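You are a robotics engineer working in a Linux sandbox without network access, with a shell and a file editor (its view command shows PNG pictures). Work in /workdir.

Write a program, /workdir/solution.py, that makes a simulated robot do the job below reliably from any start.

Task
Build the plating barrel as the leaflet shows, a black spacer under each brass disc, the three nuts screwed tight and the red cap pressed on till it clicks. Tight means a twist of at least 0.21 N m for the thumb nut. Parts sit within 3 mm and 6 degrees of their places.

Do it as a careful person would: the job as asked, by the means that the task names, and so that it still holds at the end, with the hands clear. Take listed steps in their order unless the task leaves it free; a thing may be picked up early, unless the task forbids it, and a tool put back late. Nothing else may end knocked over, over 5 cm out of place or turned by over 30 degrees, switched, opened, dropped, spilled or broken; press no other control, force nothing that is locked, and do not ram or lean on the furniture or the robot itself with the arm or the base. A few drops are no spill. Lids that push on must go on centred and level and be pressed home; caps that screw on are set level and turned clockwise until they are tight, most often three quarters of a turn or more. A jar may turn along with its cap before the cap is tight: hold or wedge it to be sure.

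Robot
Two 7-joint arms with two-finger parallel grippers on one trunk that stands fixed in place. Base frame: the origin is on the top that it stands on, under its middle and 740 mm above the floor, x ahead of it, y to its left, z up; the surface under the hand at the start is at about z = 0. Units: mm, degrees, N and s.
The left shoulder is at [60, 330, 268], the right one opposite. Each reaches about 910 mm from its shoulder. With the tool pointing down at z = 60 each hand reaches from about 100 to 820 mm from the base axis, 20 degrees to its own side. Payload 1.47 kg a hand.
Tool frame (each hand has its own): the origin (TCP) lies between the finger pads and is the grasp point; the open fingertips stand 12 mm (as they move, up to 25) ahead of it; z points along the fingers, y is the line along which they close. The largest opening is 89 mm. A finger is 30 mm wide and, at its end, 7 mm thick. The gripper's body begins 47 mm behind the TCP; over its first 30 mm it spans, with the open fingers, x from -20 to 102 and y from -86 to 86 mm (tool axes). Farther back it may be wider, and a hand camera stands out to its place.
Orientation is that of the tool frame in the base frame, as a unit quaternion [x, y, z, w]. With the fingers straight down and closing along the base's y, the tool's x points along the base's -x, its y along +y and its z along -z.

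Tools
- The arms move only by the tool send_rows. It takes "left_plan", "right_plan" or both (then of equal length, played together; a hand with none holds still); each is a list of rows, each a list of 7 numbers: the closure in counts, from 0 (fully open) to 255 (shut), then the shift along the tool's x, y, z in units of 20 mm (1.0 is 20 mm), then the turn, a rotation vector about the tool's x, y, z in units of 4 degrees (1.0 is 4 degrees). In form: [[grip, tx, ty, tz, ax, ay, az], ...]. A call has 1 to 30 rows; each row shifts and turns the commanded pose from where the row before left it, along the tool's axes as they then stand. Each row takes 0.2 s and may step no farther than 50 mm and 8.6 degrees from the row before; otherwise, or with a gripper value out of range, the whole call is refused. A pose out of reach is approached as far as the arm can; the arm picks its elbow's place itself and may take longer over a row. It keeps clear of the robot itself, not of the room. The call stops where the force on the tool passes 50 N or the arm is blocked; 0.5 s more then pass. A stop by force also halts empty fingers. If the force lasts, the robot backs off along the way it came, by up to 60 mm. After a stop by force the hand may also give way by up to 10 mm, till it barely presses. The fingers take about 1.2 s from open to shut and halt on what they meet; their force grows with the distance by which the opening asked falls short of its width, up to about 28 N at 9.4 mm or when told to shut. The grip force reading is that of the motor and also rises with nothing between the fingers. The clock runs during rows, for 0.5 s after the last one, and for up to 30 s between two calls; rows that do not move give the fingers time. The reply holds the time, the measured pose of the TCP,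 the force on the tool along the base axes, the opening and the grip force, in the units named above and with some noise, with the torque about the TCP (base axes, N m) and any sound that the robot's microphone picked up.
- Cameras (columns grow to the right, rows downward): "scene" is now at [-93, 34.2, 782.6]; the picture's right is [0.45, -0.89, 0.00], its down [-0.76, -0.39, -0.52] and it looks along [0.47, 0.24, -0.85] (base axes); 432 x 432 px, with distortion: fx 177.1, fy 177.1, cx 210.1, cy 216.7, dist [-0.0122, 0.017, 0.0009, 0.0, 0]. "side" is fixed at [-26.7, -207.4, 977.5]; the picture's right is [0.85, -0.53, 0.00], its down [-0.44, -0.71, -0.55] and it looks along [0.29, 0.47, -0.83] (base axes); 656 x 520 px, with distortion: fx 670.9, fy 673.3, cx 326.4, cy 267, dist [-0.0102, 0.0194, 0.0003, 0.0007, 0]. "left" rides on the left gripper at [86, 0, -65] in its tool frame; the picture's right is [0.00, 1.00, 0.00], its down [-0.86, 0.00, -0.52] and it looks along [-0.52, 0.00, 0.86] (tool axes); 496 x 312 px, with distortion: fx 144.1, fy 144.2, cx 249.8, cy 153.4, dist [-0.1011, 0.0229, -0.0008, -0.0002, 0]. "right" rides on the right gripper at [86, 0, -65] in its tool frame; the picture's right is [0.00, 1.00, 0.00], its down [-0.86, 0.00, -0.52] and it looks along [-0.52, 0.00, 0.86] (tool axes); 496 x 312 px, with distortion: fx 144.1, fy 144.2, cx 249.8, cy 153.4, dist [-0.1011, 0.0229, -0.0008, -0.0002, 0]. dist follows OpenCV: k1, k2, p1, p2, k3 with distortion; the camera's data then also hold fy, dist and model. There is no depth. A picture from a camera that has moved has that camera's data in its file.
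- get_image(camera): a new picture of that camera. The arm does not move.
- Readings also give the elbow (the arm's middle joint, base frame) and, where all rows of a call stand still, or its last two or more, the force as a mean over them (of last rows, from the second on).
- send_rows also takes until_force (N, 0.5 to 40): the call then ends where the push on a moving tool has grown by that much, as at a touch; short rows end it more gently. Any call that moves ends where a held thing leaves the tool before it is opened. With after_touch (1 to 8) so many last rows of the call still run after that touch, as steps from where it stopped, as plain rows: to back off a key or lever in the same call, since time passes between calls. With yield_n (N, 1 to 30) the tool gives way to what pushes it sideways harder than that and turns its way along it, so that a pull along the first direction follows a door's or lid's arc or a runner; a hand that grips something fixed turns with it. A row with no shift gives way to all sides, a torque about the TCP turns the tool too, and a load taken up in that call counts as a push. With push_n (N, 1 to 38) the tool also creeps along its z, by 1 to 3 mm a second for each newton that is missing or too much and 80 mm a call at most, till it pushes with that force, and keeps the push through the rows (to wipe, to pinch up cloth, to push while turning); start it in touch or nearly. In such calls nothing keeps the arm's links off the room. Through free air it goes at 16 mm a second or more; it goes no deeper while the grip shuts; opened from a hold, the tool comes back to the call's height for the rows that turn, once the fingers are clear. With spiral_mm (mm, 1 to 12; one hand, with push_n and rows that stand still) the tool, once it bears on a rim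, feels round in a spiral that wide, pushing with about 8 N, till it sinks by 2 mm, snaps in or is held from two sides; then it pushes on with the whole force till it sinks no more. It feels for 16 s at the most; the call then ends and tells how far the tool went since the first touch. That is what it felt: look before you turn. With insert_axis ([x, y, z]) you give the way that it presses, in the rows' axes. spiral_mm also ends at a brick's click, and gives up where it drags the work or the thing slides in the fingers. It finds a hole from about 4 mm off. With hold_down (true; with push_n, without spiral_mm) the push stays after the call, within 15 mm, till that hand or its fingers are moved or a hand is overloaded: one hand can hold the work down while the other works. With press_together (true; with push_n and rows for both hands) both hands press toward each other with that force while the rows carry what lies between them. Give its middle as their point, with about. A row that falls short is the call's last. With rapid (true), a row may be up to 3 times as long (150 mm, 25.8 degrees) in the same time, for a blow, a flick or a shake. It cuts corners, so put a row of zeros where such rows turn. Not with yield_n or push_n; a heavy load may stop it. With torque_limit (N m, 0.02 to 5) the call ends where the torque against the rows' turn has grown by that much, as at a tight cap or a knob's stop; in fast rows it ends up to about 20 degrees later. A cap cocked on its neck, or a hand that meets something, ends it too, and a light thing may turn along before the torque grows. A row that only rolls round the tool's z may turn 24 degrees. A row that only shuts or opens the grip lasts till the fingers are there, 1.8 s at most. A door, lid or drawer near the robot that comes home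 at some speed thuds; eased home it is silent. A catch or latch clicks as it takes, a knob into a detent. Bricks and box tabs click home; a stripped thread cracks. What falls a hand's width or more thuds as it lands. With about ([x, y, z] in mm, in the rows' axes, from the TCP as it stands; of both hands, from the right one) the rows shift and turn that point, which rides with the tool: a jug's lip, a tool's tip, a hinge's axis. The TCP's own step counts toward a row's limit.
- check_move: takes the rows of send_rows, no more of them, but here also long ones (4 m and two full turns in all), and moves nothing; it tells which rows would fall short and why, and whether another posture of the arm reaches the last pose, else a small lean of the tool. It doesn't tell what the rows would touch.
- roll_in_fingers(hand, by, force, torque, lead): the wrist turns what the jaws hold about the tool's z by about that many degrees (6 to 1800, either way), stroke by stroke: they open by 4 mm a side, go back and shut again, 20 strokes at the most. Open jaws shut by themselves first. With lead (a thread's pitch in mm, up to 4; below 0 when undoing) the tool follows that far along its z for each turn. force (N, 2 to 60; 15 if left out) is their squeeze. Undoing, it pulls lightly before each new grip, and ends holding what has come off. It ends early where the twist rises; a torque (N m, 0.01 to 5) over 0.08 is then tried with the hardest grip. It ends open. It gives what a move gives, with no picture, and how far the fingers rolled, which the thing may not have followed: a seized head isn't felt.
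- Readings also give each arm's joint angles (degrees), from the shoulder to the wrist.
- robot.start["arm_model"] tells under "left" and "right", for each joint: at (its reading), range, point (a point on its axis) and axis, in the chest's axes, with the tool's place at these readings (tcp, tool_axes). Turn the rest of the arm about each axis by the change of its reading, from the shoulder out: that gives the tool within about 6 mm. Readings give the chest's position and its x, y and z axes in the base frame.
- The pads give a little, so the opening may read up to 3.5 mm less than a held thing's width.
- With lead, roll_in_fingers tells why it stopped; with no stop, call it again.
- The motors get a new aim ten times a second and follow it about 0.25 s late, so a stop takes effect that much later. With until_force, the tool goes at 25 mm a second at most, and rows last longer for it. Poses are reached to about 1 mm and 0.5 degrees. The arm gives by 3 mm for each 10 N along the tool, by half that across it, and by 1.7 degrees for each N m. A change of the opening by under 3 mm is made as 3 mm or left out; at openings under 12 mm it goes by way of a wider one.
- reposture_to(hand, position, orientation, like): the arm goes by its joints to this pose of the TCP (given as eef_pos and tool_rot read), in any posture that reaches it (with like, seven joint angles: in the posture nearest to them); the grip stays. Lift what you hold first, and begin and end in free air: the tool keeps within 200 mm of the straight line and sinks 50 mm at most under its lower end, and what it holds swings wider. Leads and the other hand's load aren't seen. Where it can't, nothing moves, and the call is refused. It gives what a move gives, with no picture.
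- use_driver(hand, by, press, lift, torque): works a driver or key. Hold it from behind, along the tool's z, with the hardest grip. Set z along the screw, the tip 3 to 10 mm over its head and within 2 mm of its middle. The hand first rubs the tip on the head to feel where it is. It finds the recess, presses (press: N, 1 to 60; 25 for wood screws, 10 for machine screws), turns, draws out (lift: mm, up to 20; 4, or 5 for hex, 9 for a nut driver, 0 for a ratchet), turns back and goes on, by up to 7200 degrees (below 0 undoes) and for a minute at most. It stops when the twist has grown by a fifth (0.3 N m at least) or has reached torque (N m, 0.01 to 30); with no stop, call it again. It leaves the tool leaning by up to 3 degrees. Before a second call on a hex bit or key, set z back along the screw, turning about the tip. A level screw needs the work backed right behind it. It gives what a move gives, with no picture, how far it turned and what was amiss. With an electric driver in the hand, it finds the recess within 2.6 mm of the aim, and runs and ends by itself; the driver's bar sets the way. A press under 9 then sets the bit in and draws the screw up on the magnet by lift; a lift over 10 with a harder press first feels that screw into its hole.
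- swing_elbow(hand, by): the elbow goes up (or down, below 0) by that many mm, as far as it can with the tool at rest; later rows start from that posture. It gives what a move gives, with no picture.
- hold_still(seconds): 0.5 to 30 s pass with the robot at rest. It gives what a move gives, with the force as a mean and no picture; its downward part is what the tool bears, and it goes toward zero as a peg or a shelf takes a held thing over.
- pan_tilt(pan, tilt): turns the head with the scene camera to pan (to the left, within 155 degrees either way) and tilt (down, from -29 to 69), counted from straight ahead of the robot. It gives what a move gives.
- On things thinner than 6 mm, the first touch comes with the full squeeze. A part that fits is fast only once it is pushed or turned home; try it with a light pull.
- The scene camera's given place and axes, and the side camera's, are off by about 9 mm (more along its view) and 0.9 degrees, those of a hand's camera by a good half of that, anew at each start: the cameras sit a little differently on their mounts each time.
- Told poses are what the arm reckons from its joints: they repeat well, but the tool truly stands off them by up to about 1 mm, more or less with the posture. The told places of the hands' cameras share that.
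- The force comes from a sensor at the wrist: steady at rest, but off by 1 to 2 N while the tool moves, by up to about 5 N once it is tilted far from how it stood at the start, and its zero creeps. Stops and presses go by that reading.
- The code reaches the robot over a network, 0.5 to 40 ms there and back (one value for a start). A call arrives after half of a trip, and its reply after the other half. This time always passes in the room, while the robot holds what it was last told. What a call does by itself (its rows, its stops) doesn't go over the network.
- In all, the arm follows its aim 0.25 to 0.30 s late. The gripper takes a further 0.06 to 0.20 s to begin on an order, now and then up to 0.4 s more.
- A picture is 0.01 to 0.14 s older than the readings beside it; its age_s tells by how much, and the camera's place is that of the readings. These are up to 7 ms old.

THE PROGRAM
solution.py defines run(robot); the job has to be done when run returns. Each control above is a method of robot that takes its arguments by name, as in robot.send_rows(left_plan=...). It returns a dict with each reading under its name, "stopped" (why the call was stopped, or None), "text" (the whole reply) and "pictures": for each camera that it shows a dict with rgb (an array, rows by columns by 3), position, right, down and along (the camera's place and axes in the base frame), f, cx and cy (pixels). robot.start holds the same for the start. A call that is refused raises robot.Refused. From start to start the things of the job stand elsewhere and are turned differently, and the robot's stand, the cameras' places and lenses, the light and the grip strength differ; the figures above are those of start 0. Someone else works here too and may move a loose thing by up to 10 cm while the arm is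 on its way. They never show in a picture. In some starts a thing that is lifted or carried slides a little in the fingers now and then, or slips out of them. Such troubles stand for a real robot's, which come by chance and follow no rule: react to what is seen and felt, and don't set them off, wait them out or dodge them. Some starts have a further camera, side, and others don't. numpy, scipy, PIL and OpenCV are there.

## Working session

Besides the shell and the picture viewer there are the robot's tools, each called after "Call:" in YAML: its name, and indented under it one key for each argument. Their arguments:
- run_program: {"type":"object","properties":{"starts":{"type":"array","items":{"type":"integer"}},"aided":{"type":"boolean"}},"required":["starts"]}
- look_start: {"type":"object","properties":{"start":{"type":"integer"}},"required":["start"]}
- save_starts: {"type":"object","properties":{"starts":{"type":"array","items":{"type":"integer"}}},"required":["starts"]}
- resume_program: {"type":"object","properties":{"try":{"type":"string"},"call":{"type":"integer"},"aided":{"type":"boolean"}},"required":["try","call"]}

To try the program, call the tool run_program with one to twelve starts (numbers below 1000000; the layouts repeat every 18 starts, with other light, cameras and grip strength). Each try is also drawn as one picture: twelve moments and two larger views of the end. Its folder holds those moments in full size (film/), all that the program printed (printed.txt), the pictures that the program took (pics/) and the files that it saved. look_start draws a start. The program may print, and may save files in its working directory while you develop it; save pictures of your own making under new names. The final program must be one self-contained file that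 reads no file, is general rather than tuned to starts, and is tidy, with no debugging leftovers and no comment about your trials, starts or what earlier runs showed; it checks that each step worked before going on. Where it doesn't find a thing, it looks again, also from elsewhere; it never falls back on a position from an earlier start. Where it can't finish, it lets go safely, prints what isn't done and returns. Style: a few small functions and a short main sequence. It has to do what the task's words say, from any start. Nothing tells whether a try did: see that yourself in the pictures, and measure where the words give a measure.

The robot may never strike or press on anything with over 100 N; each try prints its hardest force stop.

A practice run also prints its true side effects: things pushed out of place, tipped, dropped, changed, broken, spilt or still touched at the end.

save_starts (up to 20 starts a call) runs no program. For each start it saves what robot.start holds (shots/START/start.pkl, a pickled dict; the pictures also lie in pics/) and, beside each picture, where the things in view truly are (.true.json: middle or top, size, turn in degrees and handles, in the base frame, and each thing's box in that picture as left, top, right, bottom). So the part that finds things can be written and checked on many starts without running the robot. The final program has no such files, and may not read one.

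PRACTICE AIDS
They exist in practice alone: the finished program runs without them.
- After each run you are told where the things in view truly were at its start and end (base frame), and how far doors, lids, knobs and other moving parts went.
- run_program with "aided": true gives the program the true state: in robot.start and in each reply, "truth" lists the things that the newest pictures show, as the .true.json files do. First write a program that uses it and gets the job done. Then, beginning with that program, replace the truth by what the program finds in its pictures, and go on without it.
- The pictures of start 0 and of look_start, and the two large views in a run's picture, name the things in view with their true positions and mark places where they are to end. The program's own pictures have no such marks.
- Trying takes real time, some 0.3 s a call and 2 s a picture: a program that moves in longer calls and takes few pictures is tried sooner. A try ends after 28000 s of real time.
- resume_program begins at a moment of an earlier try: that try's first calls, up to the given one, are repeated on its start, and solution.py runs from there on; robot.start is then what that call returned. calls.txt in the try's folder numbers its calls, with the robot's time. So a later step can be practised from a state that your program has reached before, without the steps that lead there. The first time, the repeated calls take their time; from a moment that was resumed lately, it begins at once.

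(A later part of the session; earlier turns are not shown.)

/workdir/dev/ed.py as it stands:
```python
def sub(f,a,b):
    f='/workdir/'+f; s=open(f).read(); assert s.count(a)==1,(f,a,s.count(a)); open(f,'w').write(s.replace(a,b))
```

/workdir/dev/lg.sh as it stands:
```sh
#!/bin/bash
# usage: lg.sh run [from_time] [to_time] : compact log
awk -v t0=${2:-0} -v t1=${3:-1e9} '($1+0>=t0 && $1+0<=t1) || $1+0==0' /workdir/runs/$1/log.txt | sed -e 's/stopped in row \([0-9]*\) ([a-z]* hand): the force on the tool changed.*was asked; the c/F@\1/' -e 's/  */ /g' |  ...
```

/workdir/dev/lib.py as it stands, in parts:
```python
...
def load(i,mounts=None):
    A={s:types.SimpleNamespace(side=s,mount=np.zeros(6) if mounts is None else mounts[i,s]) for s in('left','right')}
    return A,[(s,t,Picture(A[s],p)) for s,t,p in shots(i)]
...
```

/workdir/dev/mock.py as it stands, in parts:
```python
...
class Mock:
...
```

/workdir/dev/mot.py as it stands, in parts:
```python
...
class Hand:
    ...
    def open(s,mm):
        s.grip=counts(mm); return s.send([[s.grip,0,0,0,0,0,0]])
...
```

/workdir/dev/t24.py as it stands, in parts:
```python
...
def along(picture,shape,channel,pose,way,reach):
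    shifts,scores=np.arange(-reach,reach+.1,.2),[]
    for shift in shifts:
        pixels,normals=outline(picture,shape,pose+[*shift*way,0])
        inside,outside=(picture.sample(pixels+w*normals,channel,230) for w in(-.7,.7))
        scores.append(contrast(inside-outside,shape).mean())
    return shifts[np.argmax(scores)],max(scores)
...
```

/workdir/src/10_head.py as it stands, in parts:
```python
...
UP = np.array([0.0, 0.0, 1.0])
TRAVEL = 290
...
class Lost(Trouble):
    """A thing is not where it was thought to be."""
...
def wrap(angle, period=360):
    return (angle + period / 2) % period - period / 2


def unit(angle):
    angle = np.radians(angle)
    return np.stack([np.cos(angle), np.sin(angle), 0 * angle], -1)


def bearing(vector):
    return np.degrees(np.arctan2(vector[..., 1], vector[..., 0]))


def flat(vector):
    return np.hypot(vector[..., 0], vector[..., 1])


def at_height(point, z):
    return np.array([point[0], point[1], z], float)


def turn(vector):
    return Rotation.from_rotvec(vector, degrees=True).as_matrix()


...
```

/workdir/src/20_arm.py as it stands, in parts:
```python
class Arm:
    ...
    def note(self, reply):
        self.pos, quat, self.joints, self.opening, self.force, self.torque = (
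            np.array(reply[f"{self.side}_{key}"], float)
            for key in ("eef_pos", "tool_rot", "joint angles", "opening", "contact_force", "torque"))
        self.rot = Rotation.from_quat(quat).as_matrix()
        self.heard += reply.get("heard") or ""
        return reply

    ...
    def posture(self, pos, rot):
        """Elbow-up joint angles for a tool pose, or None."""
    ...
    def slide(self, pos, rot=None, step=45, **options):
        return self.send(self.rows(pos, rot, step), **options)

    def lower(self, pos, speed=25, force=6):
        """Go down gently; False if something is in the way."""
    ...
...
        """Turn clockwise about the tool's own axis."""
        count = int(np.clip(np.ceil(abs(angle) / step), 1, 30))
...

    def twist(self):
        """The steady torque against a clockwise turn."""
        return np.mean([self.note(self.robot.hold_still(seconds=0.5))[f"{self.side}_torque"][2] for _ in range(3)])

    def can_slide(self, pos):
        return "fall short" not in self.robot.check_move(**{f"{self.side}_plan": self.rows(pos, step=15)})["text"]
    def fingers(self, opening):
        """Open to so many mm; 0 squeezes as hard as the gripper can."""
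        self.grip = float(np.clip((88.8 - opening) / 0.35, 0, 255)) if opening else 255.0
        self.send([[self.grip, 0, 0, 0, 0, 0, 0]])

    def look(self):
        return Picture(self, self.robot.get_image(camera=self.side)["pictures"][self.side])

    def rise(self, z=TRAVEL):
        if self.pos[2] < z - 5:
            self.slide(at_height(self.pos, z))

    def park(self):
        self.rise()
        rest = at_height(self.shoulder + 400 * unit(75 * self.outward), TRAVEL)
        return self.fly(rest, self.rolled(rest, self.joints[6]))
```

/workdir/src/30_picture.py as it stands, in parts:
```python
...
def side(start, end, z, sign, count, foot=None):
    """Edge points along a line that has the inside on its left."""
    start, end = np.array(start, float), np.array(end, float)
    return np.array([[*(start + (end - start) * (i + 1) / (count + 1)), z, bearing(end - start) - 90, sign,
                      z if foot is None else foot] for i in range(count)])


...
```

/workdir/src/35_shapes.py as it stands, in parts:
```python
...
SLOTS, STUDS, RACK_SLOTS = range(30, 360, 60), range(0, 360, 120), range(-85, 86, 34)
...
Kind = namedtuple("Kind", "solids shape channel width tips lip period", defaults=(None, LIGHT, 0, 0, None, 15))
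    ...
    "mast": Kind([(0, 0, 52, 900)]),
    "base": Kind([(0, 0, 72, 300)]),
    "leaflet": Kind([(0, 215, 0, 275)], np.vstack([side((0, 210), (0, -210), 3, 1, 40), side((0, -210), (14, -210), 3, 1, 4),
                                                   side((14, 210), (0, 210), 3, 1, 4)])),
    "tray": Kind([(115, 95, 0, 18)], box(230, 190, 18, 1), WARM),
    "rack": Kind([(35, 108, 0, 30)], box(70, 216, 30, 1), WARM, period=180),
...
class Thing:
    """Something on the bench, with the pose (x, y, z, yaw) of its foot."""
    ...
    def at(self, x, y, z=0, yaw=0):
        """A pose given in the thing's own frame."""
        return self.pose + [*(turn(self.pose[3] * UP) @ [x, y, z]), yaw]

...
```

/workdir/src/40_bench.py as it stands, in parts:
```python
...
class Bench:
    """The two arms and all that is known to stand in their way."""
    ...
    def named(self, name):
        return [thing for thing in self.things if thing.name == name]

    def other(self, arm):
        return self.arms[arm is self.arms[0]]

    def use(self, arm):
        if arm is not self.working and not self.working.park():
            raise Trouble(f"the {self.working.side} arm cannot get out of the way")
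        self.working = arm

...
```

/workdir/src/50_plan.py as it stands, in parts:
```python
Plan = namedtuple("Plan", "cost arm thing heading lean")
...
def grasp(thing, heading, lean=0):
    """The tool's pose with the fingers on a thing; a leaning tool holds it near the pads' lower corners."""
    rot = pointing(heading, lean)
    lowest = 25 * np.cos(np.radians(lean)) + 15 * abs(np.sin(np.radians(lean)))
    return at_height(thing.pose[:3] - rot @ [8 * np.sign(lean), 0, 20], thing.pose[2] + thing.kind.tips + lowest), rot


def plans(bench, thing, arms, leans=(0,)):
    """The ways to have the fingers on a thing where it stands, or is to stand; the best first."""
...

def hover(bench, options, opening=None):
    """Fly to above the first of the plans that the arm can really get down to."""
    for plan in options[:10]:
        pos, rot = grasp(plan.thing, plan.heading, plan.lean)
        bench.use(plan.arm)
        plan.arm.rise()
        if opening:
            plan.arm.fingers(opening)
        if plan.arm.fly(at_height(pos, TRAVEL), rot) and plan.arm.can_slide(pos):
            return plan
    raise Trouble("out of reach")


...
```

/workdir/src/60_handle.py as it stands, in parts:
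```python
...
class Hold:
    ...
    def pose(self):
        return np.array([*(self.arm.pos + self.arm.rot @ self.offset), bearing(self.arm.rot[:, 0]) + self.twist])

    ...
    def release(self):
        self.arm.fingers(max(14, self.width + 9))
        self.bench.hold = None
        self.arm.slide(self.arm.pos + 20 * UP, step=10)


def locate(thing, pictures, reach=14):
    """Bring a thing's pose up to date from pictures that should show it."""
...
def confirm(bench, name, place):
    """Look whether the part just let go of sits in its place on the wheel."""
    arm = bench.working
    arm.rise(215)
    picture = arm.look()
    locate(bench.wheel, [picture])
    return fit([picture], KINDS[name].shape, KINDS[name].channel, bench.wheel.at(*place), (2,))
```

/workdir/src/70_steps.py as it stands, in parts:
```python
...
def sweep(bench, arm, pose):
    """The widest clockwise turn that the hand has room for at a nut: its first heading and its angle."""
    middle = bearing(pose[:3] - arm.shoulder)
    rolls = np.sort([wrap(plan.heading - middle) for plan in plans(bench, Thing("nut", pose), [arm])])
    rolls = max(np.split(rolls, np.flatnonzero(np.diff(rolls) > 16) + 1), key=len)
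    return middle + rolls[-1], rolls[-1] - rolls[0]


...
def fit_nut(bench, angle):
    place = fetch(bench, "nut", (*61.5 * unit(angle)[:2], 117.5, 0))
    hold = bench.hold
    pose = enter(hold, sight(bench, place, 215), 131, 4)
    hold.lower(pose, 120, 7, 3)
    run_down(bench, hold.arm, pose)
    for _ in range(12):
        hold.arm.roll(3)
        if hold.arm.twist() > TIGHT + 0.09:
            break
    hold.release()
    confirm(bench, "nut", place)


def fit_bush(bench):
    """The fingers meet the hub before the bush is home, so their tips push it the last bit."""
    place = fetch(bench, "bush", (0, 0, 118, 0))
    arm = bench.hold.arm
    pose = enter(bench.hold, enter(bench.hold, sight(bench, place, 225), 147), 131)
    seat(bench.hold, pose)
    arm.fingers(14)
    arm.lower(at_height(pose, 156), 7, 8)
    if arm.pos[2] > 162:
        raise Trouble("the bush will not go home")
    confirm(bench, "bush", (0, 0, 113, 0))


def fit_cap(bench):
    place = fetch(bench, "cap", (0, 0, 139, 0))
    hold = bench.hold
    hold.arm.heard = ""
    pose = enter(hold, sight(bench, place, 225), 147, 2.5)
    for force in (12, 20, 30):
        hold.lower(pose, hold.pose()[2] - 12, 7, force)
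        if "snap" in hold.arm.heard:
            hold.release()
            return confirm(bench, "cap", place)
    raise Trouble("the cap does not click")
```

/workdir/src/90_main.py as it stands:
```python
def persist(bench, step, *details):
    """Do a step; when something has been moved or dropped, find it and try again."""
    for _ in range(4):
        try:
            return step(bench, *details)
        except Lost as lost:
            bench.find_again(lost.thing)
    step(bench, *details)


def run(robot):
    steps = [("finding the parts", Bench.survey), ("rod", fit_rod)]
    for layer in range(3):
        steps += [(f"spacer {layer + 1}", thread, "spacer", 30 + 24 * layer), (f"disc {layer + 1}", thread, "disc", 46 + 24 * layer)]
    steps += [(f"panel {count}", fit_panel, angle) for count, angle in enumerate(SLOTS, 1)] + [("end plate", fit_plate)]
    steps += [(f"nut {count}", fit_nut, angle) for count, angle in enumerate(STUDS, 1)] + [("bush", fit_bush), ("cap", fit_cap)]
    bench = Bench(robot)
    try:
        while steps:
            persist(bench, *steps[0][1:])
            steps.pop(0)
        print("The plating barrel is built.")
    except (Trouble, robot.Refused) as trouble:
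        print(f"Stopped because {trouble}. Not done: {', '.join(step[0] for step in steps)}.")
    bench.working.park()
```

```bash
cd /workdir; dev/lg.sh 025_start13 | grep -v inhand | sed 's/^ *[0-9.]* #[0-9]* *//' | awk '/twist|wheel \[/{printf "%s | ",$0; next}{print}' | cut -c1-1500; grep -E "push_n" runs/025_start13/moves.txt | cut -c1-140; tail -40 runs/025_start13/moves.txt | head -12 | cut -c1-120
```

```text
STEP 15 fit_nut 0
hover nut r [ 228 -498 18] h=-45 lean=0 cost=1.0
locate nut pic1 moved [2.1 1.3 0. ] score 0.85 support 0.43 
held nut 30.0
hover nut r [ 159 -135 117] h=59 lean=0 cost=0.1
locate wheel pic2 moved [-0.9 1.1 -0. ] score 0.37 support 0.43 err [-0.3 0.2 0.2]
scan pic2 shift -0.8 score 0.09
offset nut [ 0.1 -0. 28.9]
! r [ 158.7 -134.4 154.2] F [-0.6 -2.5 0.3] T [-0.01, 0.04, 0.01] op 30.0 FORCE
sweep [209.2 300. ]
! r [ 158.7 -134.4 149.6] F [0.4 0.4 1. ] T [-0.06, 0.13, -0.07] op 29.5 TORQUE
twist 0.047 h=141.5 | wheel [ 211. -166. 0. 89. 0.] | twist 0.087 h=138.2 | twist 0.053 h=135.2 | wheel [ 211. -166. 0. 89. 0.] | twist 0.073 h=132.4 | twist 0.083 h=129.1 | wheel [ 211. -166. 0. 88. 0.] | twist 0.090 h=126.1 | twist 0.200 h=123.3 | wheel [ 210. -166. 0. 88. 0.] | twist 0.140 h=120.3 | twist 0.123 h=117.3 | wheel [ 209. -167. 0. 87. 0.] | twist 0.190 h=114.3 | twist 0.110 h=111.3 | wheel [ 208. -170. 0. 83. 0.] | twist 0.110 h=108.3 | twist 0.180 h=105.4 | wheel [ 205. -174. 0. 78. 0.] | twist 0.070 h=102.5 | twist 0.227 h=99.5 | wheel [ 201. -178. 0. 73. 0.] | twist 0.143 h=96.5 | twist 0.150 h=93.2 | wheel [ 197. -181. 0. 68. 0.] | twist 0.153 h=90.4 | twist 0.143 h=87.4 | wheel [ 195. -183. 0. 66. 0.] | twist 0.073 h=84.3 | twist 0.153 h=81.4 | wheel [ 195. -183. 0. 66. 0.] | twist 0.113 h=78.3 | locate wheel pic14 moved [-16.4 -17.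 0.3] score 0.15 support 0.35 err [ 0.2 0.2 23.5]
confirm nut dz 5.3 support 0.27 true None
TROUBLE dev stop ['<module>', 'run', 'run', 'persist']
end cpu 2.896040869
 570.2 #22 send r [ 158.7 -134.2  152.6] F [ 0.1 -0.6  0.6] T [0.08, 0.02, 0.04] op 30.0 {'push_n': 3, 'torque_limit': 0.1}  
 581.6 #27 send r [ 158.5 -133.4  153. ] F [ 0.4 -1.4  3.7] T [0.07, 0.05, 0.05] op 29.5 {'push_n': 3, 'torque_limit': 0.1}  
 591.9 #32 send r [ 158.7 -133.8  152.5] F [ 0.8 -0.2  0.8] T [0.05, 0.0, 0.02] op 30.0 {'push_n': 3, 'torque_limit': 0.1}  
 602.7 #37 send r [ 159.2 -132.4  150.3] F [1.1 2.  0.7] T [0.09, 0.04, 0.04] op 30.0 {'push_n': 3, 'torque_limit': 0.1}  
 613.4 #42 send r [ 158.9 -134.5  149.6] F [-0.3 -0.2  1.1] T [0.07, 0.06, -0.01] op 29.3 {'push_n': 3, 'torque_limit': 0.1}  
 624.4 #47 send r [ 158.6 -133.1  148.4] F [1.5 1.8 2.7] T [0.05, 0.16, -0.02] op 30.0 {'push_n': 3, 'torque_limit': 0.1}  
 637.7 #52 send r [ 158.5 -133.7  148.4] F [-0.4 -0.4  3.1] T [-0.06, 0.06, 0.03] op 30.0 {'push_n': 3, 'torque_limit': 0.1}  
 650.3 #57 send r [ 158.9 -135.2  148.8] F [ 0.4 -1.   3.1] T [-0.09, 0.11, 0.02] op 30.0 {'push_n': 3, 'torque_limit': 0.1}  
 659.3 #62 send r [ 158.7 -134.4  149.6] F [0.4 0.4 1. ] T [-0.06, 0.13, -0.07] op 29.5 {'push_n': 3, 'torque_limit': 0.1}  TORQUE
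 712.4 #124 hold r [ 158.6 -135.   149.1] F [ 0.1 -1.7  0.9] T [0.14, -0.05, 0.11] op 29.5   
 713.4 #125 hold r [ 158.6 -135.   149.1] F [ 1.  -0.6  0.8] T [0.02, 0.2, 0.03] op 29.5   
 714.3 #126 send r [ 158.7 -134.2  149. ] F [0.8 1.  0.8] T [0.14, 0.01, 0.2] op 29.5   
 715.3 #127 hold r [ 158.7 -134.2  149. ] F [1.2 1.8 0.8] T [0.11, -0.05, 0.19] op 29.5   
 716.4 #128 hold r [ 158.7 -134.2  149. ] F [0.2 1.6 0.7] T [0.24, -0.09, 0.28] op 29.5   
 717.4 #129 hold r [ 158.7 -134.3  149. ] F [0.5 1.9 0.8] T [0.23, -0.09, 0.21] op 29.5   
 718.2 #131 send r [ 158.9 -134.6  149. ] F [2.4 1.8 0.9] T [0.1, 0.06, 0.26] op 29.5   
 719.2 #132 hold r [ 158.9 -134.7  149. ] F [2.3 0.5 0.9] T [0.04, 0.06, 0.17] op 29.5   
 720.2 #133 hold r [ 158.9 -134.7  149. ] F [ 2.3 -0.1  0.9] T [0.04, 0.06, 0.11] op 29.5   
 721.3 #134 hold r [ 158.9 -134.7  149. ] F [ 0.8 -0.3  0.9] T [0.14, 0.02, 0.15] op 29.5   
 722.0 #135 send r [ 158.8 -133.9  149. ] F [ 3.  -0.9  0.8] T [0.08, -0.05, 0.23] op 29.5   
 723.1 #136 hold r [ 158.8 -133.9  149. ] F [ 3.1 -0.6  1. ] T [0.09, 0.02, 0.17] op 29.5   
```

```bash
cd /workdir/dev && python3 - <<'E'
from ed import sub
sub('src/35_shapes.py','''    "base": Kind([(0, 0, 72, 300)]),
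''','''    "base": Kind([(0, 0, 72, 300)]),
    "hand": Kind([(0, 0, 85, 900)]),
    "touch": Kind([]),
''')
sub('src/50_plan.py','''def hover(bench, options, opening=None):
    """Fly to above the first of the plans that the arm can really get down to."""
    for plan in options[:10]:
        pos, rot = grasp(plan.thing, plan.heading, plan.lean)
        bench.use(plan.arm)
        plan.arm.rise()
        if opening:
''','''def hover(bench, options, opening=None):
    """Fly to above the first of the plans that the arm can really get down to."""
    for plan in options[:10]:
        pos, rot = grasp(plan.thing, plan.heading, plan.lean)
        bench.use(plan.arm)
        plan.arm.rise()
        if opening is not None:
''')
sub('src/20_arm.py','''        """The steady torque against a clockwise turn."""
        return np.mean([self.note(self.robot.hold_still(seconds=0.5))[f"{self.side}_torque"][2] for _ in range(3)])
''','''        """The steady torque against a clockwise turn."""
        return np.mean([self.torque[2]] + [self.note(self.robot.hold_still(seconds=0.5))[f"{self.side}_torque"][2]
                                           for _ in range(2)])
''')
s=open('../src/70_steps.py').read()
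a=s.index('    for _ in range(12):\n        hold.arm.roll(3)'); b=s.index('def fit_bush')
s=s[:a]+'''    hold.release()
    confirm(bench, "nut", place)


def steadying(bench, nut):
    """The ways for one hand to bear on the end plate, leaning away from a nut that the other hand is to turn."""
    turning = {plan.arm: plan.cost for plan in plans(bench, nut, bench.arms)[::-1]}
    across, found = bearing(bench.wheel.pose - nut.pose), []
    bench.things.append(Thing("hand", nut.pose))
    for turner, swing in product(turning, (0, -20, 20)):
        touch = Thing("touch", [*at_height(bench.wheel.pose[:3] + 64 * unit(across + swing), 117.5), 0])
        for plan in plans(bench, touch, [bench.other(turner)], (40, -40, 55, -55)):
            pos, rot = grasp(touch, plan.heading, plan.lean)
            reaches = np.linspace(plan.arm.shoulder, pos - 247 * rot[:, 2], 20), np.linspace(turner.shoulder, nut.pose[:3], 20)
            apart = flat(reaches[0][:, None] - reaches[1]).min()
            if apart > 130:
                found.append(plan._replace(cost=plan.cost + turning[turner] + max(0, 230 - apart) / 15))
    bench.things.pop()
    return sorted(found, key=lambda plan: plan.cost)


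def tighten(bench, angle):
    """Turn a nut tight while the other hand keeps the barrel from turning along."""
    nut = Thing("nut", bench.wheel.at(*61.5 * unit(angle)[:2], 117.5))
    plan = hover(bench, steadying(bench, nut), 0)
    helper, arm, pos = plan.arm, bench.other(plan.arm), grasp(plan.thing, plan.heading, plan.lean)[0]
    helper.slide(pos + 15 * UP, step=30)
    if helper.lower(pos - 6 * UP, 12, 4):
        raise Lost(bench.wheel)
    helper.slide(helper.pos - 2.5 * UP, step=1)
    bench.working = arm
    first, room = sweep(bench, arm, nut.pose)
    away = bearing(nut.pose[:3] - helper.pos + 100 * helper.rot[:, 2])
    start = first - np.clip(wrap(first - away - 30 - room / 2) + room / 2, 0, max(0, room - 60))
    hover(bench, [Plan(0, arm, nut, start, 0)], 44)
    arm.slide(at_height(arm.pos, 205), step=30)
    locate(nut, [arm.look()], 6)
    arm.lower(at_height(nut.pose, 148))
    rest = arm.twist()
    arm.fingers(0)
    for _ in range(15):
        arm.roll(4)
        arm.twist()
    arm.look()
    arm.fingers(42)
    arm.slide(arm.pos + 20 * UP, step=10)
    arm.rise()
    helper.slide(helper.pos + 20 * UP, step=10)
    helper.park()


'''+s[b:]
open('../src/70_steps.py','w').write(s)
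sub('src/90_main.py','''for count, angle in enumerate(STUDS, 1)] + [("bush", fit_bush), ("cap", fit_cap)]
''','''for count, angle in enumerate(STUDS, 1)]
    steps += [(f"tightening nut {count}", tighten, angle) for count, angle in enumerate(STUDS, 1)]
    steps += [("bush", fit_bush), ("cap", fit_cap)]
''')
E
cat > t27.py <<'E'
from lib import *
from mock import Mock
SC=pickle.load(open('scenes.pkl','rb'))
for i in range(18):
    b=Bench(Mock(i)); b.things=[Thing(*x) for x in SC[i] if x[0] in('mast','base','leaflet','tray','rack','wheel','bush','cap')]; b.wheel=b.named('wheel')[0]; t=time.time(); o=[]
    for a in STUDS:
        nut=Thing("nut", b.wheel.at(*61.5 * unit(a)[:2], 117.5)); P=steadying(b,nut)
        if not P: o.append('NONE'); continue
        p=P[0]; pos,rot=grasp(p.thing,p.heading,p.lean); ik=[q.arm.posture(*grasp(q.thing,q.heading,q.lean)) is not None and q.arm.posture(at_height(grasp(q.thing,q.heading,q.lean)[0],TRAVEL),grasp(q.thing,q.heading,q.lean)[1]) is not None for q in P[:10]]
        o.append(f"{len(P):3d} {p.arm.side[0]} c{p.cost:.1f} h{p.heading:.0f} l{p.lean} ik{sum(ik)} sw{sweep(b,b.other(p.arm),nut.pose)[1]:.0f}")
    print(i,b.wheel.pose[:2].astype(int),*o,f"{time.time()-t:.1f}",sep=' | ')
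E
python3 t27.py
```

```text
0 | [299 238] |  44 l c6.5 h90 l40 ik9 sw300 | 109 r c3.9 h75 l-40 ik10 sw285 |  67 r c8.0 h135 l-40 ik10 sw300 | 1.2
1 | [315 315] | NONE |  90 r c3.9 h75 l-40 ik10 sw300 |  51 l c10.9 h120 l55 ik10 sw210 | 0.8
2 | [308 170] |  71 l c5.5 h90 l40 ik9 sw300 | 113 r c4.0 h60 l-40 ik10 sw285 |  99 l c5.4 h90 l40 ik10 sw285 | 1.3
3 | [278  36] |  70 l c4.6 h330 l-40 ik8 sw300 | 104 r c3.9 h45 l-40 ik10 sw300 | 146 l c4.6 h30 l40 ik10 sw300 | 1.4
4 | [289  39] |  74 l c4.6 h330 l-40 ik8 sw285 | 104 r c3.8 h45 l-40 ik10 sw300 | 144 l c4.6 h30 l40 ik10 sw300 | 1.4
5 | [259 143] | 106 r c3.8 h60 l-40 ik10 sw300 | 117 l c4.7 h60 l40 ik10 sw300 |  41 l c4.8 h195 l40 ik8 sw300 | 1.4
6 | [244  95] |  48 l c5.0 h180 l40 ik5 sw300 |  97 r c3.9 h60 l-40 ik9 sw300 | 149 l c4.6 h45 l40 ik10 sw300 | 1.4
7 | [193  47] | 178 r c4.6 h345 l40 ik10 sw195 |  68 l c5.1 h60 l40 ik8 sw300 |  57 r c4.3 h60 l-40 ik4 sw285 | 1.2
8 | [280 143] |  98 r c3.9 h60 l-40 ik10 sw300 | 115 r c5.1 h120 l-40 ik10 sw300 |  56 l c4.7 h60 l40 ik9 sw285 | 1.4
9 | [241 251] |  67 r c6.8 h90 l-40 ik10 sw105 |  73 l c4.9 h90 l40 ik9 sw180 |  47 r c3.8 h75 l-40 ik10 sw300 | 1.2
10 | [307 234] |  50 l c6.5 h90 l40 ik9 sw300 | 109 r c4.0 h60 l-40 ik10 sw285 |  73 r c7.9 h135 l-40 ik10 sw300 | 1.2
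11 | [223  48] |  64 r c3.9 h60 l-40 ik7 sw300 | 168 r c4.8 h345 l40 ik10 sw300 |  64 l c5.0 h60 l40 ik4 sw300 | 1.2
12 | [ 33 152] |  88 r c4.2 h105 l-40 ik10 sw300 | NONE |  51 r c4.7 h165 l40 ik10 sw135 | 0.6
13 | [ 211 -166] | 124 l c6.0 h30 l40 ik10 sw300 |  86 l c3.8 h285 l-40 ik10 sw285 |  30 r c4.7 h165 l40 ik4 sw285 | 1.3
14 | [ 293 -160] |  92 l c3.9 h285 l-40 ik10 sw300 |  80 r c4.4 h315 l40 ik10 sw300 |  88 l c4.5 h270 l-40 ik10 sw285 | 1.4
15 | [263 252] |  49 l c5.8 h75 l40 ik8 sw285 |  95 r c3.8 h75 l-40 ik10 sw300 |  28 r c5.9 h120 l-55 ik10 sw300 | 1.0
16 | [290  39] |  74 l c4.6 h330 l-40 ik8 sw285 | 104 r c3.8 h45 l-40 ik10 sw300 | 144 l c4.6 h30 l40 ik10 sw300 | 1.4
17 | [226 263] |  49 r c3.7 h75 l-40 ik10 sw300 | NONE |  41 l c5.5 h105 l40 ik10 sw195 | 0.7
```

```bash
cd /workdir && wc -l src/*.py && cat src/10_head.py src/20_arm.py
```

```text
   53 src/10_head.py
  123 src/20_arm.py
  152 src/30_picture.py
   70 src/35_shapes.py
  212 src/40_bench.py
   60 src/50_plan.py
  179 src/60_handle.py
  146 src/70_steps.py
   27 src/90_main.py
 1022 total
from collections import namedtuple
from itertools import product

import cv2
import numpy as np
from scipy.ndimage import map_coordinates
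from scipy.optimize import least_squares
from scipy.spatial.transform import Rotation

UP = np.array([0.0, 0.0, 1.0])
TRAVEL = 290


class Trouble(Exception):
    """A step did not work out."""


class Lost(Trouble):
    """A thing is not where it was thought to be."""

    def __init__(self, thing):
        super().__init__(f"the {thing.name} is not where it should be")
        self.thing = thing


def wrap(angle, period=360):
    return (angle + period / 2) % period - period / 2


def unit(angle):
    angle = np.radians(angle)
    return np.stack([np.cos(angle), np.sin(angle), 0 * angle], -1)


def bearing(vector):
    return np.degrees(np.arctan2(vector[..., 1], vector[..., 0]))


def flat(vector):
    return np.hypot(vector[..., 0], vector[..., 1])


def at_height(point, z):
    return np.array([point[0], point[1], z], float)


def turn(vector):
    return Rotation.from_rotvec(vector, degrees=True).as_matrix()


def pointing(heading, lean=0):
    """Tool axes with the fingers down, the camera toward `heading` and the wrist leaning that way."""
    return np.array([unit(heading), unit(heading - 90), -UP]).T @ turn([0, -lean, 0])
class Arm:
    """One arm: its latest readings, its kinematics and its plain moves."""

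    def __init__(self, robot, side):
        model, chest = robot.start["arm_model"][side], np.array(robot.start["chest position"])
        self.robot, self.side, self.grip, self.heard = robot, side, 0.0, ""
        self.zero, self.limits, self.axes = (np.array(model[key], float) for key in ("at", "range", "axis"))
        self.pivots, self.tcp = model["point"] + chest, model["tcp"] + chest
        self.tool, self.shoulder = np.array(model["tool_axes"]).T, self.pivots[0]
        self.outward = np.sign(self.shoulder[1])
        self.mount = np.zeros(6)
        self.note(robot.start)

    def note(self, reply):
        self.pos, quat, self.joints, self.opening, self.force, self.torque = (
            np.array(reply[f"{self.side}_{key}"], float)
            for key in ("eef_pos", "tool_rot", "joint angles", "opening", "contact_force", "torque"))
        self.rot = Rotation.from_quat(quat).as_matrix()
        self.heard += reply.get("heard") or ""
        return reply

    def forward(self, joints):
        rot, shift = np.eye(3), np.zeros(3)
        for pivot, step in zip(self.pivots, turn(self.axes * (joints - self.zero)[:, None])):
            rot, shift = rot @ step, shift + rot @ (pivot - step @ pivot)
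        return rot @ self.tcp + shift, rot @ self.tool

    def posture(self, pos, rot):
        """Elbow-up joint angles for a tool pose, or None."""
        wrist = pos - 247 * rot[:, 2] - self.shoulder
        upper, fore, span = 297.7, 351.2, np.hypot(flat(wrist) - 76, wrist[2])
        if not 130 < span < 645:
            return None
        rise = np.arctan2(wrist[2], flat(wrist) - 76) + np.arccos((upper**2 + span**2 - fore**2) / (2 * upper * span))
        lift = 79.8 - np.degrees(rise)
        bend = 202.9 - np.degrees(np.arccos((upper**2 + fore**2 - span**2) / (2 * upper * fore)))
        roll = self.outward * wrap(bearing(rot[:, 0]) - bearing(wrist))
        low, high = self.limits[:, 0] + 1.5, self.limits[:, 1] - 1.5
        seed = np.clip([-self.outward * bearing(wrist), lift, 0, bend, 0, 180 - bend - lift, roll], low + 1, high - 1)

        def miss(joints):
            there, axes = self.forward(joints)
            return np.r_[there - pos, 200 * (axes - rot).ravel(), 0.01 * joints[2]]

        found = least_squares(miss, seed, bounds=(low, high), max_nfev=30, xtol=1e-4)
        return found.x if np.linalg.norm(found.fun[:12]) < 1 else None

    def rolled(self, pos, roll):
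        """Upright tool axes at a place, with the last joint at about `roll`."""
        return pointing(bearing(pos - self.shoulder) + self.outward * np.clip(roll, -150, 150))

    def fly(self, pos, rot, splits=2):
        """Go through free air by the joints, in legs that keep near the straight line; False if it can't."""
        goal = self.posture(pos, rot)
        if goal is None:
            return False
        via, middle = (self.pos + pos) / 2, self.forward((self.joints + goal) / 2)[0]
        if splits and (np.linalg.norm(middle - via) > 170 or middle[0] > max(pos[0], self.pos[0], 440) + 10):
            out = via - self.shoulder
            via = via + unit(bearing(out)) * max(0, 230 - flat(out))
            if self.fly(via, self.rolled(via, (self.joints[6] + goal[6]) / 2), splits - 1):
                return self.fly(pos, rot, splits - 1)
        try:
            reply = self.note(self.robot.reposture_to(
                hand=self.side, position=pos.tolist(), like=goal.tolist(),
                orientation=Rotation.from_matrix(rot).as_quat().tolist()))
        except self.robot.Refused:
            return False
        return not reply["stopped"]

    def rows(self, pos, rot=None, step=45):
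        """Rows of at most `step` mm along the straight line to a pose."""
        spin = np.zeros(3) if rot is None else Rotation.from_matrix(self.rot.T @ rot).as_rotvec(degrees=True)
        way = self.rot.T @ (pos - self.pos)
        count = int(np.clip(np.ceil(max(np.linalg.norm(way) / step, np.linalg.norm(spin) / 8)), 1, 30))
        return [[self.grip, *(way @ turn(spin * i / count) / count / 20).tolist(), *(spin / count / 4).tolist()]
                for i in range(count)]

    def send(self, rows, **options):
        return self.note(self.robot.send_rows(**{f"{self.side}_plan": rows}, **options))

    def slide(self, pos, rot=None, step=45, **options):
        return self.send(self.rows(pos, rot, step), **options)

    def lower(self, pos, speed=25, force=6):
        """Go down gently; False if something is in the way."""
        for _ in range(6):
            way = pos - self.pos
            if self.slide(self.pos + way * min(1, 6 * speed / np.linalg.norm(way)), step=speed / 5, until_force=force)["stopped"]:
                return False
            if self.pos[2] < pos[2] + 2:
                return True
        raise Trouble(f"the {self.side} arm does not get down far enough")

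    def roll(self, angle, step=24, **options):
        """Turn clockwise about the tool's own axis."""
        count = int(np.clip(np.ceil(abs(angle) / step), 1, 30))
        return self.send([[self.grip, 0, 0, 0, 0, 0, angle / count / 4]] * count, **options)

    def twist(self):
        """The steady torque against a clockwise turn."""
        return np.mean([self.torque[2]] + [self.note(self.robot.hold_still(seconds=0.5))[f"{self.side}_torque"][2]
                                           for _ in range(2)])

    def can_slide(self, pos):
        return "fall short" not in self.robot.check_move(**{f"{self.side}_plan": self.rows(pos, step=15)})["text"]

    def fingers(self, opening):
        """Open to so many mm; 0 squeezes as hard as the gripper can."""
        self.grip = float(np.clip((88.8 - opening) / 0.35, 0, 255)) if opening else 255.0
        self.send([[self.grip, 0, 0, 0, 0, 0, 0]])

    def look(self):
        return Picture(self, self.robot.get_image(camera=self.side)["pictures"][self.side])

    def rise(self, z=TRAVEL):
        if self.pos[2] < z - 5:
            self.slide(at_height(self.pos, z))

    def park(self):
        self.rise()
        rest = at_height(self.shoulder + 400 * unit(75 * self.outward), TRAVEL)
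        return self.fly(rest, self.rolled(rest, self.joints[6]))
```

```bash
cd /workdir && cat src/30_picture.py src/35_shapes.py
```

```text
LIGHT, YELLOW, BLUE, RED, WARM = np.array(
    [[1 / 3, 1 / 3, 1 / 3], [-0.4, 1.4, -1], [-1, 0, 1], [1, -1.5, 0.5], [1, 0, -1]], np.float32)


class Picture:
    """A hand camera's picture: its colours are scaled so that the bench's grey is (1, 1, 1)."""

    def __init__(self, arm, data):
        self.arm, self.data = arm, data
        self.told = Rotation.from_matrix(np.array([data["right"], data["down"], data["along"]]).T).as_matrix()
        colours = np.log(cv2.GaussianBlur(np.asarray(data["rgb"], np.float32), (0, 0), 0.6) + 6)
        some = colours[::3, ::3].reshape(-1, 3)
        grey = np.median(some - some.mean(1, keepdims=True), 0)
        some = colours[:170:2, 100:400:2].reshape(-1, 3)
        for _ in range(3):
            grey = np.median(some[np.argsort(np.ptp(some - grey, axis=1))[:len(some) // 4]], 0)
        self.colours = np.exp(colours - grey)

    def camera(self):
        """The camera's place and axes, corrected by what is known of its mount."""
        return self.data["position"] + self.told @ self.arm.mount[:3], self.told @ turn(self.arm.mount[3:])

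    def project(self, points):
        eye, axes = self.camera()
        seen = (points - eye) @ axes
        x, y = (np.clip(seen[..., i] / np.maximum(seen[..., 2], 1), -4, 4) for i in (0, 1))
        k1, k2, p1, p2, k3 = self.data["dist"]
        r2 = x * x + y * y
        gain = 1 + r2 * (k1 + r2 * (k2 + r2 * k3))
        column = self.data["cx"] + self.data["f"] * (x * gain + 2 * p1 * x * y + p2 * (r2 + 2 * x * x))
        row = self.data["cy"] + self.data["fy"] * (y * gain + 2 * p2 * x * y + p1 * (r2 + 2 * y * y))
        return np.stack([column, row], -1) - 0.5

    def sample(self, pixels, channel, rows=182):
        """A colour channel at these pixels; NaN outside the picture and where the fingers begin."""
        grid = pixels.reshape(-1, pixels.shape[-2], 2).astype(np.float32)
        image = self.colours[:rows] @ channel
        if channel is WARM:  # wooden things are told by their hue, even in shadow
            image /= np.sqrt(self.colours[:rows] @ LIGHT)
        return cv2.remap(image, grid, None, cv2.INTER_CUBIC, borderValue=np.nan).reshape(pixels.shape[:-1])


def ring(radius, z, sign, foot=None, centre=(0, 0)):
    """Edge points, as rows of: x, y, z, outward bearing, sign of the inside's contrast, z of the wall's foot."""
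    angles = np.linspace(0, 360, int(np.clip(2.5 * radius, 16, 72)), endpoint=False)
    return np.array([[*(centre + radius * unit(a)[:2]), z, a, sign, z if foot is None else foot] for a in angles])


def arc(radius, z, sign):
    """The part of a ring's edge points that faces along x."""
    return np.array([[*radius * unit(a)[:2], z, a, sign, z] for a in np.linspace(-50, 50, 9)])


def side(start, end, z, sign, count, foot=None):
    """Edge points along a line that has the inside on its left."""
    start, end = np.array(start, float), np.array(end, float)
    return np.array([[*(start + (end - start) * (i + 1) / (count + 1)), z, bearing(end - start) - 90, sign,
                      z if foot is None else foot] for i in range(count)])


def placed(shape, pose):
    """Edge points turned by pose[3] and moved to pose[:3]."""
    shape = shape + [0, 0, 0, pose[3], 0, pose[2]]
    shape[:, :3] = shape[:, :3] @ turn(pose[3] * UP).T + pose[:3]
    return shape


def outline(picture, shape, pose):
    """Where the edge points lie in the picture, and the outward normals there."""
    shape = placed(shape, pose)
    facing = np.sum((picture.camera()[0] - shape[:, :3]) * unit(shape[:, 3]), 1) > 0
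    points = np.c_[shape[:, :2], np.where(facing, shape[:, 5], shape[:, 2])]
    pixels = picture.project(points)
    along = picture.project(points + unit(shape[:, 3] + 90) / 10) - pixels
    return pixels, np.c_[-along[:, 1], along[:, 0]] / (flat(along)[:, None] + 1e-9)


def contrast(step, shape):
    return np.nan_to_num(np.where(shape[:, 4] == 0, abs(step), step * shape[:, 4]))


def search(pictures, shape, channel, pose, reach, yaws=(0,)):
    """The pose within `reach` mm, at one of the turns, whose outline meets the most contrast; and that contrast."""
    steps = np.linspace(-reach, reach, 2 * min(reach, 12) + 1)
    shifts = np.stack(np.meshgrid(steps, steps, 0, 0), -1).reshape(-1, 4)
    scores = np.zeros((len(yaws), len(shifts)))
    for picture in pictures:
        for score, yaw in zip(scores, yaws):
            start = pose + [0, 0, 0, yaw]
            pixels, normals = outline(picture, shape, start)
            rates = np.array([outline(picture, shape, start + shift)[0] - pixels for shift in np.eye(4)[:2]])
            pixels = pixels + np.einsum("si,ipk->spk", shifts[:, :2], np.clip(rates, -3, 3))
            step = picture.sample(pixels - normals, channel) - picture.sample(pixels + normals, channel)
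            score += np.tanh(contrast(step, shape) / 0.2).mean(1) / len(pictures)
    yaw, shift = np.unravel_index(scores.argmax(), scores.shape)
    return pose + shifts[shift] + [0, 0, 0, yaws[yaw]], scores.max()


def scan(picture, shape, channel, pose, way, reach):
    """How far along a direction the outline meets the most contrast, the nearer the likelier; and that contrast."""
    shifts, scores = np.arange(-reach, reach + 0.1, 0.2), []
    for shift in shifts:
        pixels, normals = outline(picture, shape, pose + [*shift * way, 0])
        inside, outside = (picture.sample(pixels + half * normals, channel, 230) for half in (-0.7, 0.7))
        scores.append(contrast(inside - outside, shape).mean() / (1 + abs(shift) / 15))
    return shifts[np.argmax(scores)], max(scores)


def edges(picture, shape, channel, pose, reach):
    """The strongest edge near each outline point: its pixel, the normal there and a weight."""
    pixels, normals = outline(picture, shape, pose)
    steps = np.arange(-reach - 0.5, reach + 0.51, 0.125)
    profile = picture.sample(pixels + steps[:, None, None] * normals, channel)
    slope = contrast(profile[:-8] - profile[8:], shape)
    best = slope.argmax(0)
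    weight = np.clip(slope.max(0) / 0.06, 0, 1) * (best > 0) * (best < len(slope) - 1)
    return pixels + steps[4 + best, None] * normals, normals, weight


def misfit(pictures, shape, pose, found):
    return np.concatenate([weight * np.sum((outline(picture, shape, pose)[0] - pixels) * normals, 1)
                           for picture, (pixels, normals, weight) in zip(pictures, found)])


def fit(pictures, shape, channel, pose, free=(0, 1)):
    """Refine the free entries of a pose (x, y, z, yaw) by the edges; also the share of the outline that agrees."""
    basis = np.eye(4)[list(free)]
    for reach in (2.5, 2, 1.5):
        found = [edges(picture, shape, channel, pose, reach) for picture in pictures]
        change = least_squares(lambda x: np.r_[misfit(pictures, shape, pose + x @ basis, found), x / 50],
                               np.zeros(len(basis)), loss="cauchy", f_scale=0.4, xtol=1e-3, ftol=1e-4).x
        pose = pose + change @ basis
    weights = np.concatenate([weight for _, _, weight in found])
    return pose, np.mean(weights * (abs(misfit(pictures, shape, pose, found)) < 0.7))


def calibrate(arm, pictures, shape, pose):
    """Find how the hand's camera sits on its mount from several pictures of the wheel; gives the wheel's pose."""
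    poses = [fit([picture], shape, LIGHT, search([picture], shape, LIGHT, pose, 14, (-4, 0, 4))[0], (0, 1, 3))[0]
             for picture in pictures]
    for reach in (2.5, 2, 1.5, 1.5):
        found = [edges(picture, shape, LIGHT, start, reach) for picture, start in zip(pictures, poses)]

        def residuals(x):
            arm.mount = x[3:]
            return np.r_[misfit(pictures, shape, np.insert(x[:3], 2, 0), found), x[3:6] / 8, x[6:]]

        best = least_squares(residuals, np.r_[np.delete(pose, 2), arm.mount], loss="soft_l1" if reach > 2 else "cauchy",
                             f_scale=0.4, xtol=1e-4, ftol=1e-4).x
        arm.mount, pose = best[3:], np.insert(best[:3], 2, 0)
        poses = [pose] * len(pictures)
    return pose
def box(length, width, z, sign, foot=None):
    corners = np.array([[1, 1], [-1, 1], [-1, -1], [1, -1], [1, 1]]) * [length / 2, width / 2]
    return np.vstack([side(a, b, z, sign, int(max(2, flat(b - a) / 7)), foot) for a, b in zip(corners, corners[1:])])


def copies(shape, angles):
    return np.vstack([placed(shape, np.array([0, 0, 0, angle])) for angle in angles])


def slot(filled):
    """The tops of the two half posts beside the wheel's slot on the x axis, and of a panel between them."""
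    corners = [(45.4, 26.2), (45.4, 19), (48.4, 19), (48.4, 25.7), (56, 25.7), (56, 19.2), (58.5, 19.2), (58.5, 33.8)]
    half = np.vstack([side(a, b, 107.5, sign, count) for a, b, sign, count
                      in zip(corners, corners[1:], (0, 0, 1, 1, 1, 0, 0), (3, 1, 2, 3, 2, 1, 5))])
    if filled:
        half = np.vstack([half[half[:, 4] == 0], side((54.4, 0), (54.4, 20), 106, 1, 3), side((49.6, 20), (49.6, 0), 106, 1, 3)])
    return np.vstack([half, half * [1, -1, 1, -1, 1, 1]])


def wheel_shape(filled=()):
    return np.vstack([copies(slot(angle in filled), [angle]) for angle in SLOTS] + [ring(80.5, 16, -1)])


SLOTS, STUDS, RACK_SLOTS = range(30, 360, 60), range(0, 360, 120), range(-85, 86, 34)
HUB = np.vstack([ring(15, 26, 1), ring(5.5, 26, -1), ring(5.5, 26, -1)])
PLATE = np.vstack([ring(76, 10, -1, 0)[::2], ring(19, 24, 1)[::2], ring(10, 24, -1)])
PANEL = box(48, 5, 90, 1)

# solids: half length, half width, rounding, top; tips: height of the fingertips in a grip; lip: its edge as seen in a grip
Kind = namedtuple("Kind", "solids shape channel width tips lip period", defaults=(None, LIGHT, 0, 0, None, 15))
KINDS = {
    "mast": Kind([(0, 0, 52, 900)]),
    "base": Kind([(0, 0, 72, 300)]),
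    "hand": Kind([(0, 0, 85, 900)]),
    "touch": Kind([]),
    "leaflet": Kind([(0, 215, 0, 275)], np.vstack([side((0, 210), (0, -210), 3, 1, 40), side((0, -210), (14, -210), 3, 1, 4),
                                                   side((14, 210), (0, 210), 3, 1, 4)])),
    "tray": Kind([(115, 95, 0, 18)], box(230, 190, 18, 1), WARM),
    "rack": Kind([(35, 108, 0, 30)], box(70, 216, 30, 1), WARM, period=180),
    "wheel": Kind([(0, 0, 81, 16), (0, 0, 68, 131), (0, 0, 10, 160)], np.vstack([wheel_shape(), HUB]), period=120),
    "plate": Kind([(0, 0, 76, 10), (0, 0, 19, 24)], np.vstack([PLATE, copies(ring(5, 10, -1, centre=(61.5, 0)), STUDS)]),
                  LIGHT, 37.5, 11.5, arc(76, 10, -1), 120),
    "panel": Kind([(24, 2.5, 0, 90)], PANEL, LIGHT, 4.8, 76, side((23.5, -2), (23.5, 2), 0, 1, 3), 180),
    "rod": Kind([(0, 0, 12, 14), (0, 0, 5, 131)], np.vstack([ring(4.5, 130, 1), ring(12, 13, 1, 10)]), RED, 10, 104,
                arc(11.5, 10, 1)),
    "spacer": Kind([(0, 0, 9, 16)], ring(9, 16, -1, 0), LIGHT, 18, 2.5, arc(8.3, 0, -1)),
    "disc": Kind([(0, 0, 18, 8)], np.vstack([ring(18, 8, 1, 0), ring(5.5, 8, -1)]), YELLOW, 36, 1, arc(17.3, 0, 1)),
    "nut": Kind([(0, 0, 15, 16)], ring(15, 16, 1, 0), BLUE, 29.6, 3.5, np.vstack([arc(13.5, 5, 1), ring(4, 15, -1)])),
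    "bush": Kind([(0, 0, 16, 22)], np.vstack([ring(16, 22, 1, 18), ring(5.5, 22, -1)]), LIGHT, 32, 14, arc(9, 0, 1)),
    "cap": Kind([(0, 0, 9.5, 20)], ring(9.5, 20, 1, 0), RED, 18.8, 7, arc(9, 0, 1)),
}


class Thing:
    """Something on the bench, with the pose (x, y, z, yaw) of its foot."""

    def __init__(self, name, pose):
        self.name, self.kind, self.pose = name, KINDS[name], np.array(pose, float)
        self.shape = self.kind.shape

    def at(self, x, y, z=0, yaw=0):
        """A pose given in the thing's own frame."""
        return self.pose + [*(turn(self.pose[3] * UP) @ [x, y, z]), yaw]

    def distance(self, points):
        local = (points - self.pose[:3]) @ turn(self.pose[3] * UP)
        if self.name == "leaflet":  # it leans back by 30 degrees on a stand
            local[..., 0] = np.minimum(local[..., 0] * 0.866 - local[..., 2] * 0.5, 0)
        return np.min([np.hypot(np.maximum(flat(np.maximum(abs(local[..., :2]) - [x, y], 0)) - rounding, 0),
                                np.maximum(local[..., 2] - top, 0)) for x, y, rounding, top in self.kind.solids], 0)
```

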